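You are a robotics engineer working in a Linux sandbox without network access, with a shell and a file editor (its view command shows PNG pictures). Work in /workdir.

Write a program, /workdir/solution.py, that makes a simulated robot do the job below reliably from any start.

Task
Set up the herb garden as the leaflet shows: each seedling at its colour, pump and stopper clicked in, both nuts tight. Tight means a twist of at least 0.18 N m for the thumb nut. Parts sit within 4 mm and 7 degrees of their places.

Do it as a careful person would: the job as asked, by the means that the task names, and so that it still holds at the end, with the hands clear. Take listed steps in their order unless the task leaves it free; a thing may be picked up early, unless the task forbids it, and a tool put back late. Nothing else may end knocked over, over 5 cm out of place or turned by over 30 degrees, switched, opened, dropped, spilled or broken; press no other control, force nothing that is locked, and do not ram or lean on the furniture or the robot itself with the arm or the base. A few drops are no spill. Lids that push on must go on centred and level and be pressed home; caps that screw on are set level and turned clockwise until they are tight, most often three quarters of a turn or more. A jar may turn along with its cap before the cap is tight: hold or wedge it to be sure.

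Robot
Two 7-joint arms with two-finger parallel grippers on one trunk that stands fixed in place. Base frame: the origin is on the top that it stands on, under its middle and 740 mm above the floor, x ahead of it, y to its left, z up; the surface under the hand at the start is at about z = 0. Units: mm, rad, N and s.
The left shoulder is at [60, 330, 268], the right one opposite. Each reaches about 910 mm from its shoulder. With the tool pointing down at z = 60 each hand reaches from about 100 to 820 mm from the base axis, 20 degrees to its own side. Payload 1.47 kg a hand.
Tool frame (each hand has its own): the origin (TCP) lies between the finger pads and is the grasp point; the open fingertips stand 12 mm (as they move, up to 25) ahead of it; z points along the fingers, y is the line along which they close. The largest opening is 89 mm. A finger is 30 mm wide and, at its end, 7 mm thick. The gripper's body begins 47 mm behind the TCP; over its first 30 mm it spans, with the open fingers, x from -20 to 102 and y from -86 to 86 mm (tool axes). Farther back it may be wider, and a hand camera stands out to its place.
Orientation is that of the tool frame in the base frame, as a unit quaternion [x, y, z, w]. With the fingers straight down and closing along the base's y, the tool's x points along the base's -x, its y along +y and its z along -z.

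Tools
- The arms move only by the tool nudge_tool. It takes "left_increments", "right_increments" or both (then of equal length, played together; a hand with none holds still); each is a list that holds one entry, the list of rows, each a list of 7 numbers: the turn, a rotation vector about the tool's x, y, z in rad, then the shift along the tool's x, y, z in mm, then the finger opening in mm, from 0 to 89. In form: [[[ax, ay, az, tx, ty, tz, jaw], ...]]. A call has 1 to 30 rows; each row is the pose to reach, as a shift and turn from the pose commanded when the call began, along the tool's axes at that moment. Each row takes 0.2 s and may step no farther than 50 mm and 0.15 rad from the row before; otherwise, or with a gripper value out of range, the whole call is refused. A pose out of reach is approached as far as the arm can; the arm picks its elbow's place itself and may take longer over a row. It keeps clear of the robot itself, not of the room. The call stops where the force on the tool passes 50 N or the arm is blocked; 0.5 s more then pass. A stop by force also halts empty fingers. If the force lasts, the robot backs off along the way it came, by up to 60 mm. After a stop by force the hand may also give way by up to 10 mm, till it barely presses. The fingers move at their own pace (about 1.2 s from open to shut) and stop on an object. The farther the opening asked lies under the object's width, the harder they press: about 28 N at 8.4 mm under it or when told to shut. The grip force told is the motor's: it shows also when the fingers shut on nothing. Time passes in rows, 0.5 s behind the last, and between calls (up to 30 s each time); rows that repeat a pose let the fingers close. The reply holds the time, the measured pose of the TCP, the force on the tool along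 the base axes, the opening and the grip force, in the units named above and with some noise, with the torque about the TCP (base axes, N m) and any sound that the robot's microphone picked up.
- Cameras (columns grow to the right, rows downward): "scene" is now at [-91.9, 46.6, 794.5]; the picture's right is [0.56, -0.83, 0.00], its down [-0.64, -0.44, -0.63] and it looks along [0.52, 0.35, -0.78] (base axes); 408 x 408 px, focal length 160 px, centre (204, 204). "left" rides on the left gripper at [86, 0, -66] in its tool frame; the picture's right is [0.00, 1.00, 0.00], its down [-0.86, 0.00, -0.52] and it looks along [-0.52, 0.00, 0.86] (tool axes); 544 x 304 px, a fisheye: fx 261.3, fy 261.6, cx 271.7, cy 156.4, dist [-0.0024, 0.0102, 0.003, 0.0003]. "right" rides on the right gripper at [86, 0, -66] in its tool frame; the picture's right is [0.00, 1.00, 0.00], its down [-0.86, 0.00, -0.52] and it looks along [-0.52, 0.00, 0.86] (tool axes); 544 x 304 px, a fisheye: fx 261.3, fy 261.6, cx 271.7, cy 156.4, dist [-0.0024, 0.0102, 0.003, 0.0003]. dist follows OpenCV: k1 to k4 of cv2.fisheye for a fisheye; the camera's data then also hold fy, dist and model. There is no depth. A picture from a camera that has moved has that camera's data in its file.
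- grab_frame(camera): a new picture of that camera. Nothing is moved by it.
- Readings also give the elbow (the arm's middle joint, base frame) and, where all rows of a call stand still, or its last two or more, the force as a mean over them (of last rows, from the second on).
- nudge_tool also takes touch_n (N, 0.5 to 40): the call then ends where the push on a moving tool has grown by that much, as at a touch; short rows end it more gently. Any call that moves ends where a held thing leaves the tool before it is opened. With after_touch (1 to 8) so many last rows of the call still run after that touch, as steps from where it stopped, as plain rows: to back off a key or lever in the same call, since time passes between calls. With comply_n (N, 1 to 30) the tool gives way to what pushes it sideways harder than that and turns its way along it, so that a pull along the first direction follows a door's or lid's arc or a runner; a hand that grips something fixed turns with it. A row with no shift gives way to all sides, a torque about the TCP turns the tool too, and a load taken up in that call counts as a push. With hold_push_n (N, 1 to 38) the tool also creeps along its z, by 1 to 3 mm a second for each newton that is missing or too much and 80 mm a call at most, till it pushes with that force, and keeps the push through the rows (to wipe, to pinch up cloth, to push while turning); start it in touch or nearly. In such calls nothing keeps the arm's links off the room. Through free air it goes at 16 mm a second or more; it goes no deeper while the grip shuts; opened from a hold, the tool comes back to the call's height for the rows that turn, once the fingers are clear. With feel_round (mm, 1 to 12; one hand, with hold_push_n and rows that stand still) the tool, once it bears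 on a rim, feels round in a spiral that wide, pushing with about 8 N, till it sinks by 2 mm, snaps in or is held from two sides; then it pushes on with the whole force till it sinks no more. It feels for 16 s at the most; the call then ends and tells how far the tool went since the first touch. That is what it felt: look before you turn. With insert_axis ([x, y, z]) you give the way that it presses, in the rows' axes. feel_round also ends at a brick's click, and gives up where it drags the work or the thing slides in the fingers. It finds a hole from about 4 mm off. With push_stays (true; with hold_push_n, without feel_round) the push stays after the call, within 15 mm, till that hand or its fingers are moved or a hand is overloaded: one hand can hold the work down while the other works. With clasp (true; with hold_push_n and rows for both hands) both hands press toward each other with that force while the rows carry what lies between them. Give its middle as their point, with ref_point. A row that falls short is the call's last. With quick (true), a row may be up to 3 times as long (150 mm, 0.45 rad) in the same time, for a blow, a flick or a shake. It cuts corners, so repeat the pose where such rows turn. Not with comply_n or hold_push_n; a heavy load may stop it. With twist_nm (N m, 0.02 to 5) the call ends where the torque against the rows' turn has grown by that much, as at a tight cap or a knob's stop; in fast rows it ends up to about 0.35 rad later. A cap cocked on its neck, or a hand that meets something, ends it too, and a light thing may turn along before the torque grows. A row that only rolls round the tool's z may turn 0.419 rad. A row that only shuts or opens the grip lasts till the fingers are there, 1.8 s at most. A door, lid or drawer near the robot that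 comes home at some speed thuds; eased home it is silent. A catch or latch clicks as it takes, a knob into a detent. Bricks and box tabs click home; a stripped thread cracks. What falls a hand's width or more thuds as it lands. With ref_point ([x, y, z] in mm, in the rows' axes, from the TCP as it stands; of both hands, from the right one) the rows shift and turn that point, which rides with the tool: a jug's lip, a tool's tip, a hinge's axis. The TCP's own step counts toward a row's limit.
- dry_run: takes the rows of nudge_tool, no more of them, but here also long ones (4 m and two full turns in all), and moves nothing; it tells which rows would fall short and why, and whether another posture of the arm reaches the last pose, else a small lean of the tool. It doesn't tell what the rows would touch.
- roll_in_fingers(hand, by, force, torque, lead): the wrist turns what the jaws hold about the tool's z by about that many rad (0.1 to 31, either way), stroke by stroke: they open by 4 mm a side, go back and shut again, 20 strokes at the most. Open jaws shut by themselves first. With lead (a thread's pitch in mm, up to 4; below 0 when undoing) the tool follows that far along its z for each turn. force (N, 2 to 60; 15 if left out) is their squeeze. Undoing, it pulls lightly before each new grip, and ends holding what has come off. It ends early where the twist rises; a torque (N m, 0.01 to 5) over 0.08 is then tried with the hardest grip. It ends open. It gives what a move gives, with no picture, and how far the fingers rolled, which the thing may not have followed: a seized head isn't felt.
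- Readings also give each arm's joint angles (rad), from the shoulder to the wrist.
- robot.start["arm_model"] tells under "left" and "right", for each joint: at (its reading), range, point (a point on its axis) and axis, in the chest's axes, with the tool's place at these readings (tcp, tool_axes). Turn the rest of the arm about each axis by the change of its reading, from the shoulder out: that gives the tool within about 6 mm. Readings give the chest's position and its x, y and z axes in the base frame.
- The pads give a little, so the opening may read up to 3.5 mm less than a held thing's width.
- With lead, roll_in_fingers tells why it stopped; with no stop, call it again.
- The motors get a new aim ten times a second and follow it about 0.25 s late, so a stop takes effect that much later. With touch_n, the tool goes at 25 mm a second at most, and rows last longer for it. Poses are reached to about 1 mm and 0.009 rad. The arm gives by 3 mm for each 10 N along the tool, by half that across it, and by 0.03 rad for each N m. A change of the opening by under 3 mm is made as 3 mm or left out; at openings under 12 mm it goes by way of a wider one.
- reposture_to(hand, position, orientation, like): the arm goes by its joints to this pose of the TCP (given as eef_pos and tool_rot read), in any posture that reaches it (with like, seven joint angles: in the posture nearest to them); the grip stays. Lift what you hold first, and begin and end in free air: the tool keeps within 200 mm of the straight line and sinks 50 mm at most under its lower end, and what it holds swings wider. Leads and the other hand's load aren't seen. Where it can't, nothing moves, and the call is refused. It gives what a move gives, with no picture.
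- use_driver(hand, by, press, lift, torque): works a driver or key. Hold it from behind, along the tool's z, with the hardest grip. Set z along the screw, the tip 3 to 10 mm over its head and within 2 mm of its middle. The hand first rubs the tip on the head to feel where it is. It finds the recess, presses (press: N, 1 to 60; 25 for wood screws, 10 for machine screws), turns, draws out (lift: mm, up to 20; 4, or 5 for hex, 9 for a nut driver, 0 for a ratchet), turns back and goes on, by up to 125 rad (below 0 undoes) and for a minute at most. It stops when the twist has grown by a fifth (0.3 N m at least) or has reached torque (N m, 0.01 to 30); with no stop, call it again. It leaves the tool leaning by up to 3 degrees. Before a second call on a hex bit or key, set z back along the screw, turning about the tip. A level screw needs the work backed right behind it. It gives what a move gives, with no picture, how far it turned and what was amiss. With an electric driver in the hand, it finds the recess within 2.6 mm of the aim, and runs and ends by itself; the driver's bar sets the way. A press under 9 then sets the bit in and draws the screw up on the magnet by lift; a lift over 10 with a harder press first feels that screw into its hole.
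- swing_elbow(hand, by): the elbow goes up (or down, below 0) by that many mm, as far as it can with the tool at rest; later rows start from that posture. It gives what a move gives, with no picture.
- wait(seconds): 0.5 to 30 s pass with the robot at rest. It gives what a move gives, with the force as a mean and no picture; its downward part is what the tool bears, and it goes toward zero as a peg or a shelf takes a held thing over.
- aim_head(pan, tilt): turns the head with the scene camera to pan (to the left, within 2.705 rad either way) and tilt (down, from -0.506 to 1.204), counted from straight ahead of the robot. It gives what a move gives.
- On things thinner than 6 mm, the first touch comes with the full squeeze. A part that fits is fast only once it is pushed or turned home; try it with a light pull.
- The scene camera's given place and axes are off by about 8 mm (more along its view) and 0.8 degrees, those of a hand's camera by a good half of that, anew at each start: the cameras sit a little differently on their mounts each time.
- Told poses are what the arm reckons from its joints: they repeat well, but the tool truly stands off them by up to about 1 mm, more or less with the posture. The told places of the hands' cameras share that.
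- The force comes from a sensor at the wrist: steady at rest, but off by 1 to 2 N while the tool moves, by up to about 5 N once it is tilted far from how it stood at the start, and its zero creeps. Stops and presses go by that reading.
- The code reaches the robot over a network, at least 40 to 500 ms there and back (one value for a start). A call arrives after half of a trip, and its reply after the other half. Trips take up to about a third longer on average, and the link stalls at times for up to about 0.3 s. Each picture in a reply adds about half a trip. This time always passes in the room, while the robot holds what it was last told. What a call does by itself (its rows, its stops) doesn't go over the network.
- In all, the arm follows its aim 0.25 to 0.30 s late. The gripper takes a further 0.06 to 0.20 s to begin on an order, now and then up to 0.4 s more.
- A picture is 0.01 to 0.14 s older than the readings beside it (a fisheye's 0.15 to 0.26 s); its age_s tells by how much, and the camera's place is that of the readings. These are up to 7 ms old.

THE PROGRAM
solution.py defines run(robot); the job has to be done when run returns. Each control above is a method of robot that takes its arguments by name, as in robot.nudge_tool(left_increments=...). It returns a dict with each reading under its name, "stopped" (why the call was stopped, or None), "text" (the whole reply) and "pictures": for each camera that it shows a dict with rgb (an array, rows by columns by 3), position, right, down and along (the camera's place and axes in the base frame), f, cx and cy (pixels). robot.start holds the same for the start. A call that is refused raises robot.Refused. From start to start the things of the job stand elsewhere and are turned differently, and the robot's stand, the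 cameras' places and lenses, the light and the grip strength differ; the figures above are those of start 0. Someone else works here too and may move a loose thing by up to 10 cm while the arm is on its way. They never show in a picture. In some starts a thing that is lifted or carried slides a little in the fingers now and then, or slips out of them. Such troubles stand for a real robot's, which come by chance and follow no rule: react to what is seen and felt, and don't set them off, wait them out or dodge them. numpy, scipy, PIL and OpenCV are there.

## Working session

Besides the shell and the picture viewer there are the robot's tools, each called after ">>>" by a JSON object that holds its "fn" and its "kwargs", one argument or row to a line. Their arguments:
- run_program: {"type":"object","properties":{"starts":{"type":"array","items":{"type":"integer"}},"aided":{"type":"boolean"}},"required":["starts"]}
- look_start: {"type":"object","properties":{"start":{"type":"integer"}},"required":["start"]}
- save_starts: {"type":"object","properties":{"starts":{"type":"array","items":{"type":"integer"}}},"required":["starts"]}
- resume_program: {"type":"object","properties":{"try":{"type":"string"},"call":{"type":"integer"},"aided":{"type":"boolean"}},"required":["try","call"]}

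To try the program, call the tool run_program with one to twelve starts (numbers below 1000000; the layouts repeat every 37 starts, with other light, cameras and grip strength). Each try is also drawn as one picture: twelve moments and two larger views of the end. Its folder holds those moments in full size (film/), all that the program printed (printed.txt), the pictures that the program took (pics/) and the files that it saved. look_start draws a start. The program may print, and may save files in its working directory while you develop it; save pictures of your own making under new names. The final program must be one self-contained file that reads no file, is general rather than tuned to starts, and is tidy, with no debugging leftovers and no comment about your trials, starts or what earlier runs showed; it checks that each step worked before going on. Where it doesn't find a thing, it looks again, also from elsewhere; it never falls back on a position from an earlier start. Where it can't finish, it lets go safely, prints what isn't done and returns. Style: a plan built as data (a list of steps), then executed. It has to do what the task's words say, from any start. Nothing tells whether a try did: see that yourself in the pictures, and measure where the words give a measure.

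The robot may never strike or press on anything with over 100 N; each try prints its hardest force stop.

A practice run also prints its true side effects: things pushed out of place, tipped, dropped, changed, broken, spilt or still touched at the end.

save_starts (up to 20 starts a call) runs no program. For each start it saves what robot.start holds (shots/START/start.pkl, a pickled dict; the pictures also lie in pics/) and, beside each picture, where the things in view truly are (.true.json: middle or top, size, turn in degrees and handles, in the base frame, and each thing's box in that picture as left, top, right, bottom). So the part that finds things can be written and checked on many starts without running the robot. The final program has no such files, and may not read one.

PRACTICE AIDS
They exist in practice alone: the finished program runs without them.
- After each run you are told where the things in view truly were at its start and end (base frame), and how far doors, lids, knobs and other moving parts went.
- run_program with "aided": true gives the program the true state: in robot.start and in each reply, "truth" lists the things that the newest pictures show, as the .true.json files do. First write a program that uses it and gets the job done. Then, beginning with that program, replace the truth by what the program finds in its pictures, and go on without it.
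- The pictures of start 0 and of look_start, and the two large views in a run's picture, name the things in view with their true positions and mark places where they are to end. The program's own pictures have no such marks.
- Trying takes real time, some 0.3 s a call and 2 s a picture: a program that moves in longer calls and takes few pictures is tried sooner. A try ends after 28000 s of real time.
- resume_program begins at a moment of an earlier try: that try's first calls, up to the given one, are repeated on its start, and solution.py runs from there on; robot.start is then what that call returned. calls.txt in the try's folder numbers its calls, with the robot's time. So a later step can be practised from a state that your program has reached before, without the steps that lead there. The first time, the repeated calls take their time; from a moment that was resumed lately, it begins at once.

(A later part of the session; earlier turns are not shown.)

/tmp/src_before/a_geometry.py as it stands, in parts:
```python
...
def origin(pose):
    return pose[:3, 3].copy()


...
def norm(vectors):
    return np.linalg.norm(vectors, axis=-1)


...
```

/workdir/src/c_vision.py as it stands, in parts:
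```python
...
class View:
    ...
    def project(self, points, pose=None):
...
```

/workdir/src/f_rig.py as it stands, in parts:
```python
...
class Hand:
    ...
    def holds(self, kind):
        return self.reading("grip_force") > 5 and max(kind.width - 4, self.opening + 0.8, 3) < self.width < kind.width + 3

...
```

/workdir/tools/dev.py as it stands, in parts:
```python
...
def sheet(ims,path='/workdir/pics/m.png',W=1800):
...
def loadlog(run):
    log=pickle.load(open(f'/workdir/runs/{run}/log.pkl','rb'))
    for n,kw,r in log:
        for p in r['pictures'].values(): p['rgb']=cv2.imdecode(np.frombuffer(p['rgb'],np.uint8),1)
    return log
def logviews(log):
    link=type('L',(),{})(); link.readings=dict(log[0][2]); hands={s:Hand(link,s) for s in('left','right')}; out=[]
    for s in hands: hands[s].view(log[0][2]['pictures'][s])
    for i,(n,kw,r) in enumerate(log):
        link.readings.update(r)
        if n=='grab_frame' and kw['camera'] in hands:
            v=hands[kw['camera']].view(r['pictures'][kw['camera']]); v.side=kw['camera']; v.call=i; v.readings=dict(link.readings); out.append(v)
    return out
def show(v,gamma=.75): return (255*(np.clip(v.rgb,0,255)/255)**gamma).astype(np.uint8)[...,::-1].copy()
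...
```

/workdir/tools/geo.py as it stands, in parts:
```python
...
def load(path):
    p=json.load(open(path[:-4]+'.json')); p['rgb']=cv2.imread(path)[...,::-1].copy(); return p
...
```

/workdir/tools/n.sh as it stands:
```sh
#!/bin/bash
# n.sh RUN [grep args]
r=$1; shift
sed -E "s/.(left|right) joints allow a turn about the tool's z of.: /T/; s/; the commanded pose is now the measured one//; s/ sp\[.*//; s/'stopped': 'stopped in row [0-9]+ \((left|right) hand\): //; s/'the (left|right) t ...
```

```bash
cd /workdir; tools/n.sh 034_start83 -B6 -A3 TROUBLE | head -80
```

```text
 113   239 locate pump q0.76 n143 [0.0 0.4 -1.0][0.5 0.0 0.0] at [234.3 135.8 16.8] T[0.1 -0.2 0.2]t90
 113   239 locate mint q0.88 n110 [-0.5 0.5 -0.0] at [334.3 88.2 1.3] T[-0.3 -0.2 -1.3]t0
 113   239 locate nut q0.85 n73 [-0.5 -0.2 0.0] at [335.7 176.9 0.0] T[0.3 0.1 0.5]t0
 115   245 locate pump q0.63 n175 [0.0 -0.1 -0.8][0.1 0.0 0.0] at [235.0 136.1 16.8] T[-0.6 -0.5 0.2]t90
 118   253 gripped left p[211.6 123.9 29.6] F[0.0 0.2 0.8] M[-0.02 0.06 0.00] w34.0 g24.7 off[-0.0 -0.0 -0.5] 
 125   268 lowered left p[217.0 25.5 51.4] F[-0.3 -0.2 1.1] M[-0.09 -0.04 -0.06] w34.0 g24.9 off[0.6 -0.5 22.0] 
 129   273 TROUBLE reposture_to was refused: it found no way there; nothing moved
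 131   273 TROUBLE reposture_to was refused: it found no way there; nothing moved
 133   273 TROUBLE reposture_to was refused: it found no way there; nothing moved
 136   277 TROUBLE reposture_to was refused: it found no way there; nothing moved
 141   286 lowered left p[151.8 13.6 49.4] F[-0.4 -1.2 0.4] M[0.15 -0.01 0.11] w34.0 g25.0 off[0.2 -0.2 20.0] 
 147   296 TROUBLE reposture_to was refused: it found no way there; nothing moved
 155   311 lowered left p[112.2 137.6 27.4] F[-0.5 0.0 0.2] M[0.10 0.04 -0.05] w34.0 g24.7 off[-0.2 -0.1 -2.0] 
 157   316 pick pump right c1.0 pitch 10 at [100.0 134.4 0.0]
 178   354 locate pump q0.86 n89 [0.3 -0.2 0.0] at [100.3 134.1 0.0] T[-0.3 -0.1 0.0]t0
```

```bash
cd /workdir; tools/n.sh 034_start78 -B14 -A22 TROUBLE | head -60; for r in 87 74 78 83 54 44; do tools/n.sh 034_start$r -E 'rolled' | cut -c1-260; done
```

```text
 202   447 eased left p[321.2 571.5 49.2] F[0.3 -0.4 0.5] M[0.11 0.04 0.02] w34.0 g24.6 
 206   454 locate tank q0.75 n205 [0.7 0.3 0.0][0.0 0.0 -0.1] at [202.5 544.1 0.0] T[-0.5 -1.1 -0.0]t0
 206   454 locate pump q0.80 n74 [-0.2 -0.0 0.0] at [319.6 571.0 4.0] T[-0.6 -0.0 -0.0]t0
 206   454 STEP deck
 212   461 locate tank q0.77 n474 [0.1 0.7 0.0] at [202.4 544.8 0.0] T[-0.4 -1.8 -0.0]t0
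 212   461 pick deck left c1.6 pitch 0 at [463.6 776.2 14.5]
 217   468 locate deck q0.73 n510 [-0.6 -0.9 0.3][-0.4 -0.0 -0.3] at [463.1 775.3 14.8] T[-0.1 -0.3 -0.8]t0
 219   474 locate deck q0.77 n556 [0.2 0.2 0.3][0.2 -0.0 0.0] at [463.3 775.5 15.1] T[-0.2 -0.5 -1.1]t0
 222   480 gripped left p[463.7 816.8 48.4] F[0.5 -0.3 0.5] M[-0.06 0.09 -0.01] w11.9 g27.5 off[0.6 -0.3 -0.2] 
 228   491 load deck q0.74 n599 [-0.2 -0.3 -0.0][-0.0 0.1 0.0] T[-0.2 -1.5 -1.3]t0
 228   491 load deck q0.76 n601 [-0.1 -0.5 -0.0][0.4 0.0 0.0] T[-0.2 -1.5 -1.3]t0
 233   500 dipped left p[196.3 586.2 111.6] F[0.7 -0.4 -1.5] M[0.11 0.12 0.00] w11.9 g27.9 off[0.1 0.1 -0.5] 
 234   502 slid left p[191.4 577.7 112.5] F[0.8 -0.1 -1.4] M[0.06 0.12 -0.01] w11.9 g27.3 off[0.6 -0.5 0.4] 
 235   505 levelled left p[192.3 585.6 104.2] F[-4.7 -5.0 15.6] M[0.13 0.11 -0.21] w11.9 g27.8 off[0.2 2.0 8.0] 
 236   507 TROUBLE the deck does not go in
 239   510 load deck q0.50 n603 [-0.3 0.7 0.0][0.0 0.3 0.0] T[-0.5 -2.1 -2.2]t1
 239   510 load deck q0.70 n601 [-0.0 -0.5 -1.3][0.5 0.2 -0.0] T[-0.5 -2.1 -2.2]t1
 240   514 lowered left p[134.4 752.3 45.5] F[0.5 -0.1 -1.5] M[0.07 0.07 -0.02] w11.9 g27.8 off[-0.5 1.3 8.4] 
 245   520 load deck q0.64 n603 [0.3 -1.0 -0.0][0.0 -0.8 0.0] T[0.4 -1.8 -0.1]t1
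 245   520 load deck q0.70 n600 [-0.2 -0.2 0.5][-0.5 -0.9 -0.0] T[0.4 -1.8 -0.1]t1
 249   529 lowered left p[69.8 752.9 34.3] F[0.8 -0.9 0.6] M[0.11 0.11 -0.04] w11.9 g27.2 off[-1.1 0.7 -2.8] 
 259   543 locate tank q0.83 n410 [-2.1 -3.9 0.0][0.0 0.0 -0.3] at [201.2 540.6 0.0] T[-0.2 -1.6 -0.0]t0
 259   543 pick deck left c2.4 pitch 10 at [70.4 709.7 0.0]
 264   552 locate deck q0.69 n510 [-0.5 -0.7 0.5][-0.1 -0.1 0.0] at [69.9 709.1 0.5] T[0.1 -1.1 -0.5]t0
 266   557 locate deck q0.71 n582 [-0.1 -0.2 0.1][-0.2 0.1 -0.0] at [69.7 708.8 0.6] T[0.3 -0.9 -0.6]t0
 269   564 gripped left p[71.2 750.3 36.6] F[0.3 -1.4 2.0] M[0.08 0.11 -0.03] w11.9 g27.4 off[-1.0 -0.3 0.6] 
 274   572 load deck q0.77 n570 [-0.1 -1.6 0.0] T[0.3 -2.1 -0.1]t0
 274   572 load deck q0.76 n570 [0.1 -1.4 0.2] T[0.3 -2.1 -0.1]t0
 279   582 dipped left p[196.7 580.2 115.1] F[0.6 -0.5 -1.4] M[0.10 0.09 0.00] w11.9 g28.0 off[0.7 -1.5 -0.1] 
 280   584 slid left p[190.9 574.0 115.7] F[0.6 -0.5 -1.7] M[0.11 0.11 -0.01] w12.5 g28.2 off[0.3 0.2 0.5] 
 281   586 levelled left p[191.9 579.2 99.4] F[0.8 -0.4 -1.1] M[0.08 0.00 0.01] w11.9 g28.1 off[-0.0 -0.4 0.2] 
 286   595 locate tank q0.88 n128 [-2.3 -2.7 0.0][0.0 0.0 -0.4] at [199.6 537.4 0.0] T[-0.6 -1.4 -0.0]t0
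 286   595 locate deck q0.65 n472 [-0.5 0.5 0.0][0.0 0.0 0.1] at [199.0 537.8 60.0] T[0.0 -0.8 -0.0]t0
 286   595 STEP stopper
 286   595 pick stopper left c2.8 pitch 30 at [241.5 332.0 0.0]
 290   601 locate stopper q0.79 n66 [-1.3 -0.3 0.0][0.0 0.0 178.3] at [242.2 333.2 0.0]
 290   601 locate basket q0.94 n71 [1.0 -1.0 0.0] at [356.6 318.4 0.0] T[-0.6 0.6 0.5]t0
 627  1176 rolled left p[342.8 667.0 243.8] F[0.1 0.3 -0.2] M[-0.03 0.00 -0.01] w41.3 g0.1 off {'fingers rolled': 14.992, 'strokes': 6}
 628  1237 rolled left p[342.8 667.3 241.0] F[-0.2 0.1 -0.2] M[0.01 -0.04 -0.02] w41.3 g0.1 off {'fingers rolled': 14.992, 'strokes': 6}
 629  1276 rolled left p[342.8 667.1 239.4] F[-0.1 -0.4 -0.3] M[0.10 -0.03 -0.01] w41.7 g0.2 off {'stopped': 'the twist at the wrist rose to the torque asked for', 'fingers rolled': 7.61, 'strokes': 5}
 664  1396 rolled left p[42.0 534.3 243.8] F[0.1 -0.3 -0.2] M[0.07 0.00 -0.02] w41.3 g0.0 off {'fingers rolled': 14.992, 'strokes': 7}
 665  1449 rolled left p[41.9 535.0 239.5] F[0.0 -0.5 -0.2] M[0.10 0.00 -0.03] w41.0 g0.0 off {'fingers rolled': 14.992, 'strokes': 6}
 666  1496 rolled left p[39.6 535.0 237.8] F[0.1 0.1 0.5] M[0.02 0.02 -0.02] w41.0 g0.2 off {'stopped': 'the twist at the wrist rose to the torque asked for', 'fingers rolled': 7.383, 'strokes': 5}
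 567  1219 rolled left p[160.0 739.0 243.8] F[-0.3 -0.2 0.2] M[0.03 -0.05 0.00] w41.6 g0.0 off {'fingers rolled': 14.992, 'strokes': 6}
 568  1282 rolled left p[160.5 738.3 240.9] F[0.2 -0.2 0.3] M[0.02 0.04 -0.01] w41.6 g0.0 off {'fingers rolled': 14.992, 'strokes': 6}
 569  1320 rolled left p[160.9 737.8 239.2] F[-0.2 -0.4 0.6] M[0.05 -0.03 0.00] w41.6 g0.1 off {'stopped': 'the twist at the wrist rose to the torque asked for', 'fingers rolled': 7.156, 'strokes': 5}
 607  1460 rolled left p[165.9 412.8 245.6] F[0.2 -0.5 0.6] M[0.07 0.03 0.00] w41.6 g0.1 off {'fingers rolled': 5.76, 'strokes': 7}
 608  1523 rolled left p[165.2 412.7 245.3] F[-0.2 -0.6 0.4] M[0.08 -0.03 -0.01] w42.0 g0.1 off {'fingers rolled': 7.33, 'strokes': 7}
 609  1587 rolled left p[163.9 412.7 245.3] F[0.4 -0.4 0.1] M[0.05 0.05 -0.01] w42.4 g0.0 off {'fingers rolled': 7.156, 'strokes': 7}
 610  1650 rolled left p[164.7 412.5 244.9] F[0.4 -0.6 0.3] M[0.09 0.07 0.00] w42.0 g0.1 off {'fingers rolled': 7.33, 'strokes': 7}
 611  1714 rolled left p[163.7 412.9 243.4] F[0.5 -0.3 0.4] M[0.04 0.07 -0.01] w40.0 g0.0 off {'fingers rolled': 7.33, 'strokes': 7}
 612  1751 rolled left p[164.6 412.6 243.3] F[0.6 -0.6 0.3] M[0.09 0.10 -0.01] w41.2 g0.1 off {'stopped': 'the twist at the wrist rose to the torque asked for', 'fingers rolled': 2.461, 'strokes': 4}
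 664  1377 rolled left p[37.1 502.9 244.1] F[0.2 -0.2 0.2] M[0.05 0.04 0.00] w41.6 g0.0 off {'fingers rolled': 14.992, 'strokes': 6}
 665  1430 rolled left p[37.0 503.4 240.6] F[0.3 -0.1 0.2] M[0.01 0.04 0.01] w41.6 g0.0 off {'fingers rolled': 14.992, 'strokes': 6}
 666  1469 rolled left p[37.6 503.1 238.9] F[0.4 0.2 0.3] M[-0.02 0.07 0.00] w41.6 g0.1 off {'stopped': 'the twist at the wrist rose to the torque asked for', 'fingers rolled': 7.435, 'strokes': 5}
 702  1587 rolled left p[359.8 571.9 244.8] F[0.6 -0.4 -0.1] M[0.05 0.10 -0.01] w41.9 g0.0 off {'fingers rolled': 14.992, 'strokes': 6}
 703  1649 rolled left p[359.7 572.3 240.0] F[0.3 -0.3 0.0] M[0.04 0.05 0.00] w41.9 g0.1 off {'fingers rolled': 14.992, 'strokes': 6}
 704  1687 rolled left p[359.7 572.0 238.6] F[0.3 -0.3 0.2] M[0.05 0.05 0.00] w41.6 g0.2 off {'stopped': 'the twist at the wrist rose to the torque asked for', 'fingers rolled': 7.156, 'strokes': 5}
 679  1372 rolled left p[240.1 563.4 245.3] F[0.2 -0.3 0.1] M[0.06 0.05 -0.01] w41.2 g0.0 off {'fingers rolled': 14.992, 'strokes': 6}
 680  1435 rolled left p[239.2 563.7 243.3] F[0.5 -0.1 0.1] M[0.02 0.10 -0.01] w41.2 g0.1 off {'fingers rolled': 14.992, 'strokes': 7}
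 681  1474 rolled left p[239.9 563.4 242.8] F[0.1 0.0 0.4] M[0.01 0.02 0.00] w41.2 g0.1 off {'stopped': 'the twist at the wrist rose to the torque asked for', 'fingers rolled': 7.679, 'strokes': 5}
 726  1611 rolled right p[259.7 235.4 245.1] F[0.3 0.7 -0.1] M[-0.11 0.06 -0.03] w41.2 g0.0 off {'fingers rolled': 14.992, 'strokes': 6}
 727  1672 rolled right p[260.3 236.0 242.3] F[0.3 0.5 0.1] M[-0.07 0.07 -0.02] w40.9 g0.0 off {'fingers rolled': 14.992, 'strokes': 6}
 728  1720 rolled right p[260.0 235.7 240.7] F[0.1 0.2 -0.2] M[-0.02 0.05 -0.03] w40.5 g0.1 off {'stopped': 'the twist at the wrist rose to the torque asked for', 'fingers rolled': 7.837, 'strokes': 5}
 574  1173 rolled left p[241.5 359.5 244.7] F[-0.3 -1.2 -0.2] M[0.17 -0.04 -0.02] w41.2 g0.0 off {'fingers rolled': 14.992, 'strokes': 6}
 575  1234 rolled left p[241.1 359.9 242.1] F[0.0 -1.2 -0.5] M[0.17 -0.01 -0.01] w41.2 g0.1 off {'fingers rolled': 14.992, 'strokes': 7}
 576  1273 rolled left p[239.9 359.4 241.0] F[-0.2 -1.1 -0.5] M[0.15 -0.04 -0.02] w40.3 g0.1 off {'stopped': 'the twist at the wrist rose to the torque asked for', 'fingers rolled': 7.697, 'strokes': 5}
 617  1396 rolled left p[246.0 687.6 246.1] F[0.0 -1.0 -0.3] M[0.14 -0.01 -0.03] w42.0 g0.0 off {'fingers rolled': 14.992, 'strokes': 6}
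 618  1458 rolled left p[245.8 688.1 243.2] F[-0.3 -1.1 -0.4] M[0.16 -0.05 -0.02] w42.0 g0.0 off {'fingers rolled': 14.992, 'strokes': 6}
 619  1496 rolled left p[245.4 687.5 242.1] F[-0.6 -1.0 -0.6] M[0.15 -0.09 -0.02] w42.3 g0.0 off {'stopped': 'the twist at the wrist rose to the torque asked for', 'fingers rolled': 7.156, 'strokes': 5}
 679  1379 rolled left p[290.1 432.0 244.8] F[0.2 0.2 1.7] M[-0.01 0.04 0.01] w41.5 g0.1 off {'fingers rolled': 14.992, 'strokes': 6}
 680  1443 rolled left p[288.7 433.5 243.2] F[0.4 0.6 1.4] M[-0.07 0.07 0.01] w41.2 g0.0 off {'fingers rolled': 14.992, 'strokes': 7}
 681  1482 rolled left p[288.1 431.4 242.3] F[0.3 0.1 1.4] M[0.01 0.06 0.02] w40.4 g0.1 off {'stopped': 'the twist at the wrist rose to the torque asked for', 'fingers rolled': 7.924, 'strokes': 5}
 716  1598 rolled left p[286.5 103.4 244.6] F[0.3 0.1 1.5] M[0.00 0.06 0.03] w42.0 g0.0 off {'fingers rolled': 14.992, 'strokes': 6}
 717  1652 rolled left p[285.9 103.9 243.8] F[0.5 0.6 1.2] M[-0.08 0.08 0.02] w42.0 g0.1 off {'fingers rolled': 14.992, 'strokes': 6}
 718  1700 rolled left p[286.6 105.0 242.8] F[0.7 0.5 1.6] M[-0.06 0.12 0.02] w42.0 g0.0 off {'stopped': 'the twist at the wrist rose to the torque asked for', 'fingers rolled': 7.889, 'strokes': 5}
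```

```bash
cd /workdir; sed -n '110,160p' runs/034_start83/calls.txt | cut -c1-260; sed -n 1,60p tools/dev.py
```

```text
110 236.1 s reposture_to
111 237.9 s reposture_to
112 239.3 s nudge_tool
113 239.5 s grab_frame
114 244.7 s nudge_tool
115 244.9 s grab_frame
116 247.2 s nudge_tool
117 251.0 s nudge_tool
118 252.6 s nudge_tool
119 255.3 s nudge_tool
120 256.8 s nudge_tool
121 259.7 s reposture_to
122 262.5 s reposture_to
123 264.7 s nudge_tool
124 264.9 s grab_frame
125 268.4 s nudge_tool
126 270.9 s nudge_tool
127 272.7 s nudge_tool
128 277.1 s nudge_tool
129 279.1 s reposture_to
130 280.9 s reposture_to
131 282.2 s nudge_tool
132 282.5 s grab_frame
133 286.0 s nudge_tool
134 288.6 s nudge_tool
135 290.4 s nudge_tool
136 294.0 s reposture_to
137 295.8 s nudge_tool
138 298.4 s reposture_to
139 300.6 s reposture_to
140 301.9 s nudge_tool
141 302.2 s grab_frame
142 306.4 s nudge_tool
143 307.7 s nudge_tool
144 309.1 s nudge_tool
145 311.3 s nudge_tool
146 312.7 s nudge_tool
147 315.5 s nudge_tool
148 317.5 s nudge_tool
149 319.3 s nudge_tool
150 320.9 s reposture_to
151 322.8 s reposture_to
152 324.6 s reposture_to
153 326.5 s reposture_to
154 328.4 s reposture_to
155 330.3 s reposture_to
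156 332.3 s reposture_to
157 333.7 s nudge_tool
158 336.5 s reposture_to
159 338.1 s reposture_to
160 339.9 s reposture_to
import glob,sys,pickle,json,os
for _f in sorted(glob.glob('/workdir/src/*.py')): exec(compile(open(_f).read(),_f,'exec'))
np.set_printoptions(suppress=True,precision=2,linewidth=200)
CAM_AT=None
def loadpic(path):
    p=json.load(open(path[:-4]+'.json')); p['rgb']=cv2.imread(path)[...,::-1].copy(); return p
def mount_of():
    return pose_of((86,0,-66),np.array([[0,1,0],[-0.8559,0,-0.5171],[-0.5171,0,0.8559]]).T)
def loadview(path,mount,opening=89):
    p=loadpic(path); v=View(p,mount=mount); v.tool=v.told@inverse(mount_of()); v.screens=[(finger_pieces(opening),v.tool)]; return v
def draw(view,items,scale=3,crop=True,gamma=0.7,others=(),pad=15):
    im=cv2.resize((255*(np.clip(view.rgb,0,255)/255)**gamma).astype(np.uint8)[...,::-1],None,fx=scale,fy=scale,interpolation=cv2.INTER_CUBIC); allp=[]
    for pieces,pose in items:
        e=visible_edges(pieces,pose,view,others)
        if not len(e.points): continue
        px,n=e.seen(view,pose); f,_,t=find_edges(view,e,pose,2); allp.append(px)
        for a,b,w in zip(px,f,t):
            good=w*np.exp(-.5*norm(a-b)**2)>0.4
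            cv2.circle(im,tuple(np.int32((a+0.5)*scale*16-8)),16,(255,255,0) if good else (0,0,255),-1,cv2.LINE_AA,4)
    if crop and allp:
        a=np.vstack(allp); lo=np.maximum(a.min(0)-pad,0)*scale; hi=(a.max(0)+pad)*scale
        im=im[int(lo[1]):int(hi[1]),int(lo[0]):int(hi[0])]
    return im
def sheet(ims,path='/workdir/pics/m.png',W=1800):
    rows=[];cur=[];w=0
    for im in ims:
        im=im[:,:W]
        if w+im.shape[1]>W: rows.append(cur);cur=[];w=0
        cur.append(im);w+=im.shape[1]+2
    rows.append(cur); out=[]
    for r in rows:
        H=max(i.shape[0] for i in r); x=np.hstack([np.pad(i,((0,H-i.shape[0]+2),(0,2),(0,0))) for i in r]); out.append(np.pad(x,((0,0),(0,max(0,W+4-x.shape[1])),(0,0)))[:,:W+4])
    cv2.imwrite(path,np.vstack(out))
def say(n,f): print(n,origin(f.pose),'yaw %.2f lean %.2f q %.2f n %d'%(heading(f.pose)/DEG,lean(f.pose)/DEG,f.quality,f.count))
def loadlog(run):
    log=pickle.load(open(f'/workdir/runs/{run}/log.pkl','rb'))
    for n,kw,r in log:
        for p in r['pictures'].values(): p['rgb']=cv2.imdecode(np.frombuffer(p['rgb'],np.uint8),1)
    return log
def logviews(log):
    link=type('L',(),{})(); link.readings=dict(log[0][2]); hands={s:Hand(link,s) for s in('left','right')}; out=[]
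    for s in hands: hands[s].view(log[0][2]['pictures'][s])
    for i,(n,kw,r) in enumerate(log):
        link.readings.update(r)
        if n=='grab_frame' and kw['camera'] in hands:
            v=hands[kw['camera']].view(r['pictures'][kw['camera']]); v.side=kw['camera']; v.call=i; v.readings=dict(link.readings); out.append(v)
    return out
def show(v,gamma=.75): return (255*(np.clip(v.rgb,0,255)/255)**gamma).astype(np.uint8)[...,::-1].copy()
NAMES={'tank':'tank','planting deck':'deck','grow lamp':'lamp','post':'post','pump':'pump','stopper':'stopper','basket':'basket','nut':'nut','basil':'basil','thyme':'thyme','mint':'mint','sage':'sage'}
def truths(k):
    T_={}
    for f in glob.glob(f'/workdir/shots/{k%37}/pics/*.true.json'):
        j=json.load(open(f))
        for t in (j if isinstance(j,list) else j.get('things',[])): T_[t['name'],tuple(t['centre'])]=t
    out=[]
    for t in T_.values():
        for a,b in NAMES.items():
            if a in t['name']:
                c=np.array(t['centre']); P=standing(c,t['yaw']*DEG); h=KINDS[b].height
                if b=='pump' and t['tilt']>45: P=P@spin(y=-np.pi/2)
```

View /workdir/runs/034_start83/film.png

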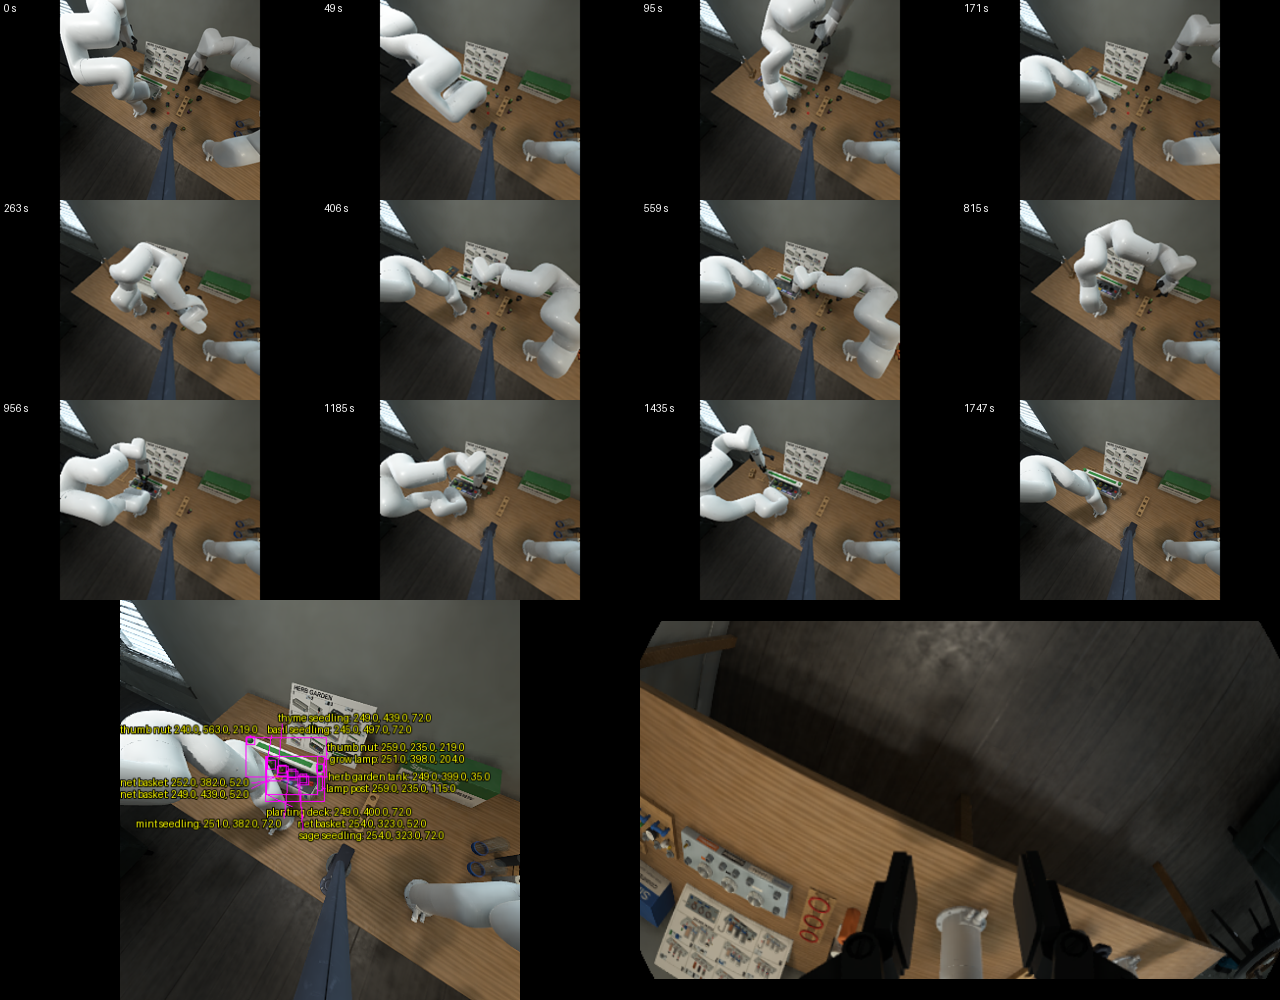

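```bash
cd /workdir; cat > /tmp/a.py <<'EOF'
exec(open('/workdir/tools/dev.py').read())
log=pickle.load(open('/workdir/runs/034_start83/log.pkl','rb'))
for i in range(118,156):
    n,kw,r=log[i]
    print(i,n,{k:(v if k in('touch_n','hand') else '') for k,v in kw.items()} if n!='grab_frame' else '',r.get('left_eef_pos'),r.get('left_contact_force'),r.get('left_joint angles') if n=='reposture_to' else '',r.get('stopped'))
EOF
python3 /tmp/a.py | cut -c1-250
```

```text
118 nudge_tool {'left_increments': ''} [211.6, 123.9, 29.6] [0.0, 0.2, 0.8]  None
119 nudge_tool {'left_increments': ''} [211.7, 124.0, 93.9] [-0.1, 0.0, -0.3]  None
120 nudge_tool {'left_increments': ''} [211.9, 124.2, 117.0] [0.0, 0.2, -0.5]  None
121 reposture_to {'hand': 'left', 'position': '', 'orientation': '', 'like': ''} [216.3, 75.0, 129.1] [-0.1, 0.4, -0.7] [1.368, -0.11, 0.105, 2.564, -0.67, 1.232, 0.937] None
122 reposture_to {'hand': 'left', 'position': '', 'orientation': '', 'like': ''} [215.8, 26.1, 124.2] [0.0, 0.4, -0.1] [1.484, 0.176, 0.021, 2.272, -0.632, 1.4, 2.632] None
123 nudge_tool {'left_increments': ''} [216.6, 25.3, 101.8] [-0.2, 0.1, -0.2]  None
124 grab_frame  None None  None
125 nudge_tool {'left_increments': '', 'touch_n': 5} [217.0, 25.5, 51.4] [-0.3, -0.2, 1.1]  stopped in row 13 (left hand): the force on the tool changed by as much as was asked; the commanded pose now lies on the row's line, as far along as the tool 
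126 nudge_tool {'left_increments': ''} [217.0, 26.0, 101.5] [-0.1, 0.1, -0.3]  None
127 nudge_tool {'left_increments': ''} [216.9, 26.4, 170.5] [-0.4, 0.3, -0.3]  None
128 nudge_tool {'left_increments': ''} [217.2, 26.3, 217.0] [-0.1, 0.3, -0.5]  None
129 reposture_to {'hand': 'left', 'position': '', 'orientation': '', 'like': ''} [256.9, -15.6, 202.9] [-0.4, -0.6, -0.2] [1.417, -0.262, 0.063, 2.609, -1.187, 1.047, 2.379] None
130 reposture_to {'hand': 'left', 'position': '', 'orientation': '', 'like': ''} [151.5, 13.4, 124.9] [0.2, -0.9, -0.5] [1.429, -0.531, 0.019, 3.026, -1.766, 0.497, 2.264] None
131 nudge_tool {'left_increments': ''} [151.3, 13.6, 101.3] [0.5, -1.0, -0.6]  None
132 grab_frame  None None  None
133 nudge_tool {'left_increments': '', 'touch_n': 5} [151.8, 13.6, 49.4] [-0.4, -1.2, 0.4]  stopped in row 13 (left hand): the force on the tool changed by as much as was asked; the commanded pose now lies on the row's line, as far along as the tool 
134 nudge_tool {'left_increments': ''} [151.8, 13.9, 101.1] [0.5, -0.8, -0.5]  None
135 nudge_tool {'left_increments': ''} [152.0, 13.6, 170.8] [-0.2, -0.9, -0.7]  None
136 reposture_to {'hand': 'left', 'position': '', 'orientation': '', 'like': ''} [242.1, 161.0, 125.9] [-0.2, 0.0, -0.4] [1.018, -0.548, 0.04, 2.868, -0.442, 1.004, -0.417] None
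137 nudge_tool {'left_increments': ''} [241.9, 161.6, 172.5] [-0.3, 0.3, -0.5]  None
138 reposture_to {'hand': 'left', 'position': '', 'orientation': '', 'like': ''} [161.3, 185.7, 120.3] [-0.2, -0.3, -0.6] [0.805, -0.499, 0.021, 2.815, 0.119, 1.267, -1.58] None
139 reposture_to {'hand': 'left', 'position': '', 'orientation': '', 'like': ''} [113.0, 137.0, 124.6] [-0.3, -0.6, -0.8] [0.59, -0.333, -0.012, 2.833, 0.625, 1.36, -2.669] None
140 nudge_tool {'left_increments': ''} [111.6, 138.4, 101.1] [-0.5, -0.8, -0.9]  None
141 grab_frame  None None  None
142 nudge_tool {'left_increments': '', 'touch_n': 5} [112.2, 137.0, 34.9] [-0.5, -0.9, -0.8]  None
143 nudge_tool {'left_increments': '', 'touch_n': 6} [113.0, 137.6, 34.0] [-0.6, -0.7, -0.8]  None
144 nudge_tool {'left_increments': '', 'touch_n': 6} [111.8, 138.2, 34.5] [-0.4, -0.2, -0.9]  None
145 nudge_tool {'left_increments': '', 'touch_n': 4} [112.2, 137.6, 27.4] [-0.5, 0.0, 0.2]  stopped in row 7 (left hand): the force on the tool changed by as much as was asked; the commanded pose now lies on the row's line, as far along as the tool g
146 nudge_tool {'left_increments': ''} [112.2, 137.6, 27.3] [-0.3, -0.5, -0.5]  None
147 nudge_tool {'left_increments': ''} [112.2, 137.9, 99.3] [-0.7, -0.8, -0.7]  None
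148 nudge_tool {'right_increments': ''} [112.2, 137.9, 99.2] [-0.7, -0.8, -0.7]  None
149 nudge_tool {'left_increments': ''} [112.1, 137.9, 168.0] [-0.1, -0.8, -0.8]  None
150 reposture_to {'hand': 'left', 'position': '', 'orientation': '', 'like': ''} [246.8, 213.6, 159.9] [-0.5, -0.2, 0.2] [0.583, -0.897, -0.026, 2.934, -0.021, 1.107, -2.55] None
151 reposture_to {'hand': 'left', 'position': '', 'orientation': '', 'like': ''} [273.6, 381.6, 160.1] [-0.3, -0.2, 0.3] [-0.208, -0.904, -0.033, 2.939, -0.026, 1.105, -1.908] None
152 reposture_to {'hand': 'left', 'position': '', 'orientation': '', 'like': ''} [173.4, 518.6, 160.0] [-0.5, -0.7, 0.5] [-1.014, -0.899, -0.019, 2.936, -0.014, 1.105, -1.274] None
153 reposture_to {'hand': 'left', 'position': '', 'orientation': '', 'like': ''} [4.7, 542.3, 159.9] [0.0, 0.0, 0.3] [-1.787, -0.901, -0.044, 2.936, -0.033, 1.108, -0.614] None
154 reposture_to {'hand': 'left', 'position': '', 'orientation': '', 'like': ''} [-130.4, 439.6, 160.3] [-0.1, -0.5, 0.2] [-2.574, -0.897, -0.047, 2.932, -0.04, 1.11, 0.035] None
155 reposture_to {'hand': 'left', 'position': '', 'orientation': '', 'like': ''} [-277.9, 524.3, 337.3] [-0.4, 0.0, 0.1] [-2.525, -0.298, -0.079, 2.032, -0.024, 1.414, 0.019] None
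```

```bash
cd /workdir; cat > /tmp/a.py <<'EOF'
exec(open('/workdir/tools/dev.py').read())
log=loadlog('034_start83')
vs=logviews(log[:150])
ims=[]
for v in vs:
    p=v.project(np.array([[190,20,20.]]))
    if v.holds(p,30)[0] and v.call<150:
        im=show(v); cv2.putText(im,str(v.call),(10,20),0,.6,(0,255,255),1); cv2.circle(im,tuple(np.int32(p[0])),3,(0,0,255),1); ims.append((norm(origin(v.pose)-[190,20,20]),im))
ims.sort(key=lambda a:a[0]); print([round(a[0]) for a in ims])
sheet([a[1] for a in ims[:9]],W=1650)
EOF
python3 /tmp/a.py
```

```text
[192, 422, 437, 443, 483, 490, 527, 592, 732, 751, 926]
```

View /workdir/pics/m.png

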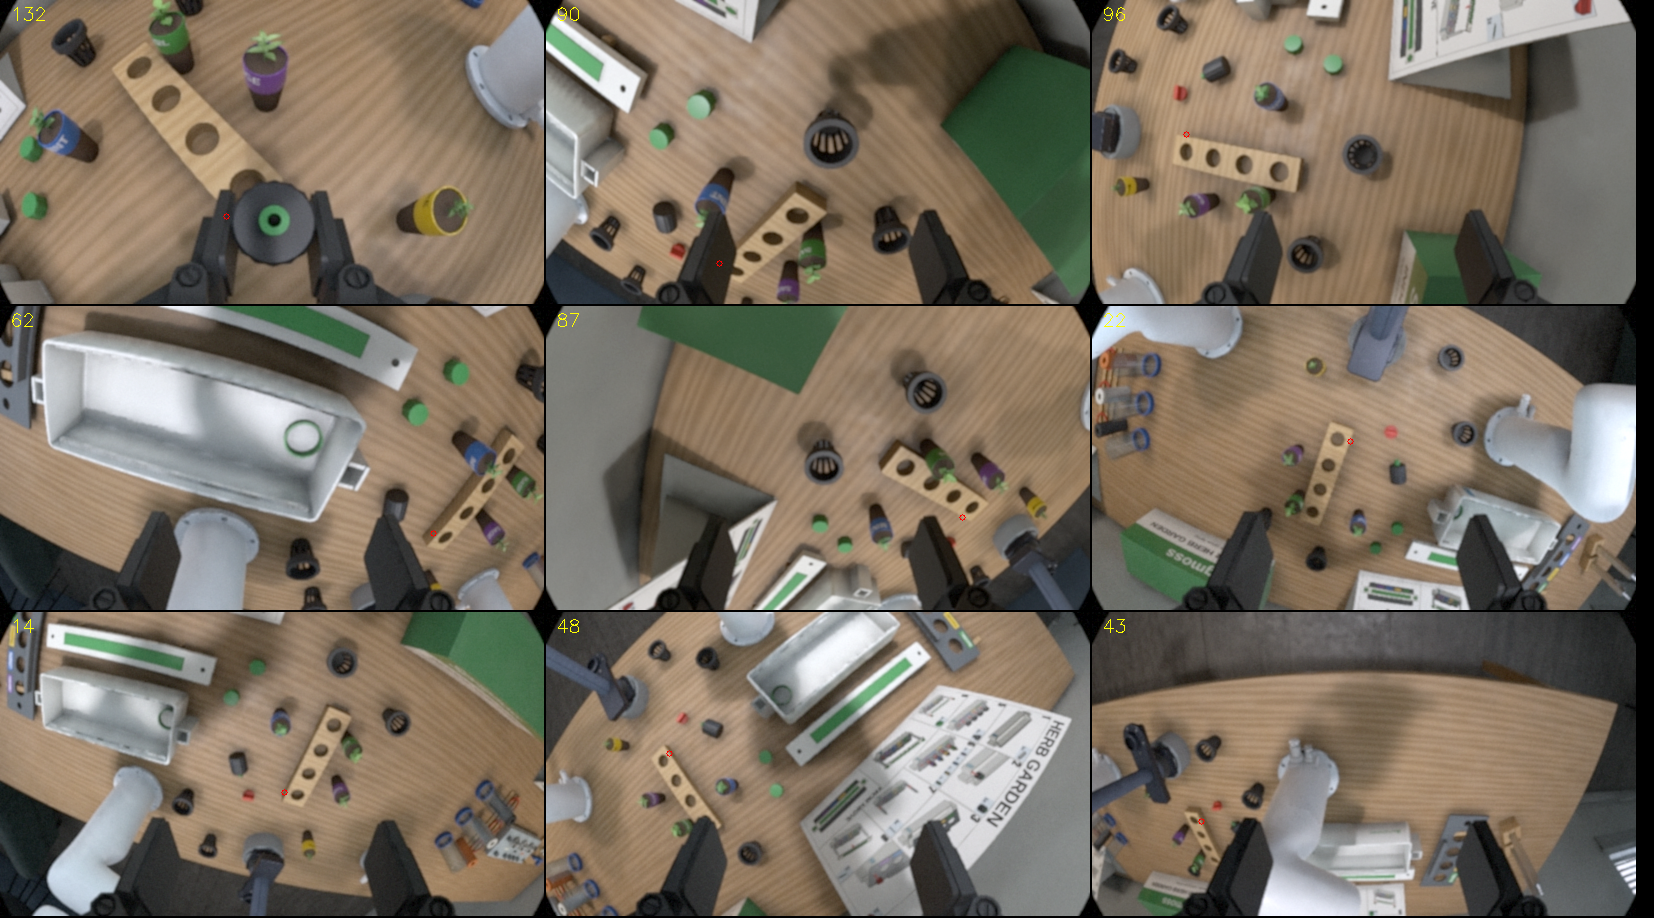

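```bash
cd /workdir; for d in runs/0[23][0-9]_*; do [ -f $d/notes.txt ] && awk -v d=$d '/STEP/{s=$4} /lowered/{ if (match($0,/off\[[^]]*\]/)) { split(substr($0,RSTART+4,RLENGTH-5),o," "); match($0,/p\[[^]]*\]/); split(substr($0,RSTART+2,RLENGTH-3),p," "); if (o[3]>=5 && p[3]<75 && (s!="pump" || o[3]>11)) print d,s,$1,p[1],p[2],p[3],o[3] } }' $d/notes.txt; done | head -40; grep -c "reposture_to was refused" runs/0[23]*/printed.txt | grep -v ':0'
```

```text
runs/024_start13 pump 134 245.9 122.7 54.7 20.6
runs/024_start8 pump 17 449.0 -169.6 57.6 20.3
runs/024_start9 pump 120 84.9 115.9 39.8 12.8
runs/024_start9 pump 125 115.8 21.0 39.9 12.9
runs/024_start9 pump 131 180.8 -140.9 39.8 12.8
runs/024_start9 pump 136 243.6 -170.9 40.0 13.0
runs/024_start9 pump 141 308.0 -139.2 39.5 12.5
runs/024_start9 pump 146 307.7 -203.8 39.6 12.6
runs/030_start27 pump 46 152.9 5.6 52.4 21.3
runs/032_start23 lamp 539 178.1 661.0 51.4 20.2
runs/032_start27 pump 46 152.0 6.1 52.4 21.5
runs/033_start41 deck 208 130.3 766.2 47.9 7.7
runs/033_start50 pump 180 204.1 179.4 41.0 11.9
runs/034_start78 deck 240 134.4 752.3 45.5 8.4
runs/034_start83 pump 125 217.0 25.5 51.4 22.0
runs/034_start83 pump 141 151.8 13.6 49.4 20.0
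runs/024_start14/printed.txt:1
runs/024_start8/printed.txt:1
runs/026_start17/printed.txt:1
runs/026_start19/printed.txt:1
runs/027_start24/printed.txt:1
runs/030_start23/printed.txt:6
runs/030_start27/printed.txt:8
runs/030_start31/printed.txt:4
runs/030_start32/printed.txt:17
runs/032_start34/printed.txt:2
runs/034_start83/printed.txt:5
```

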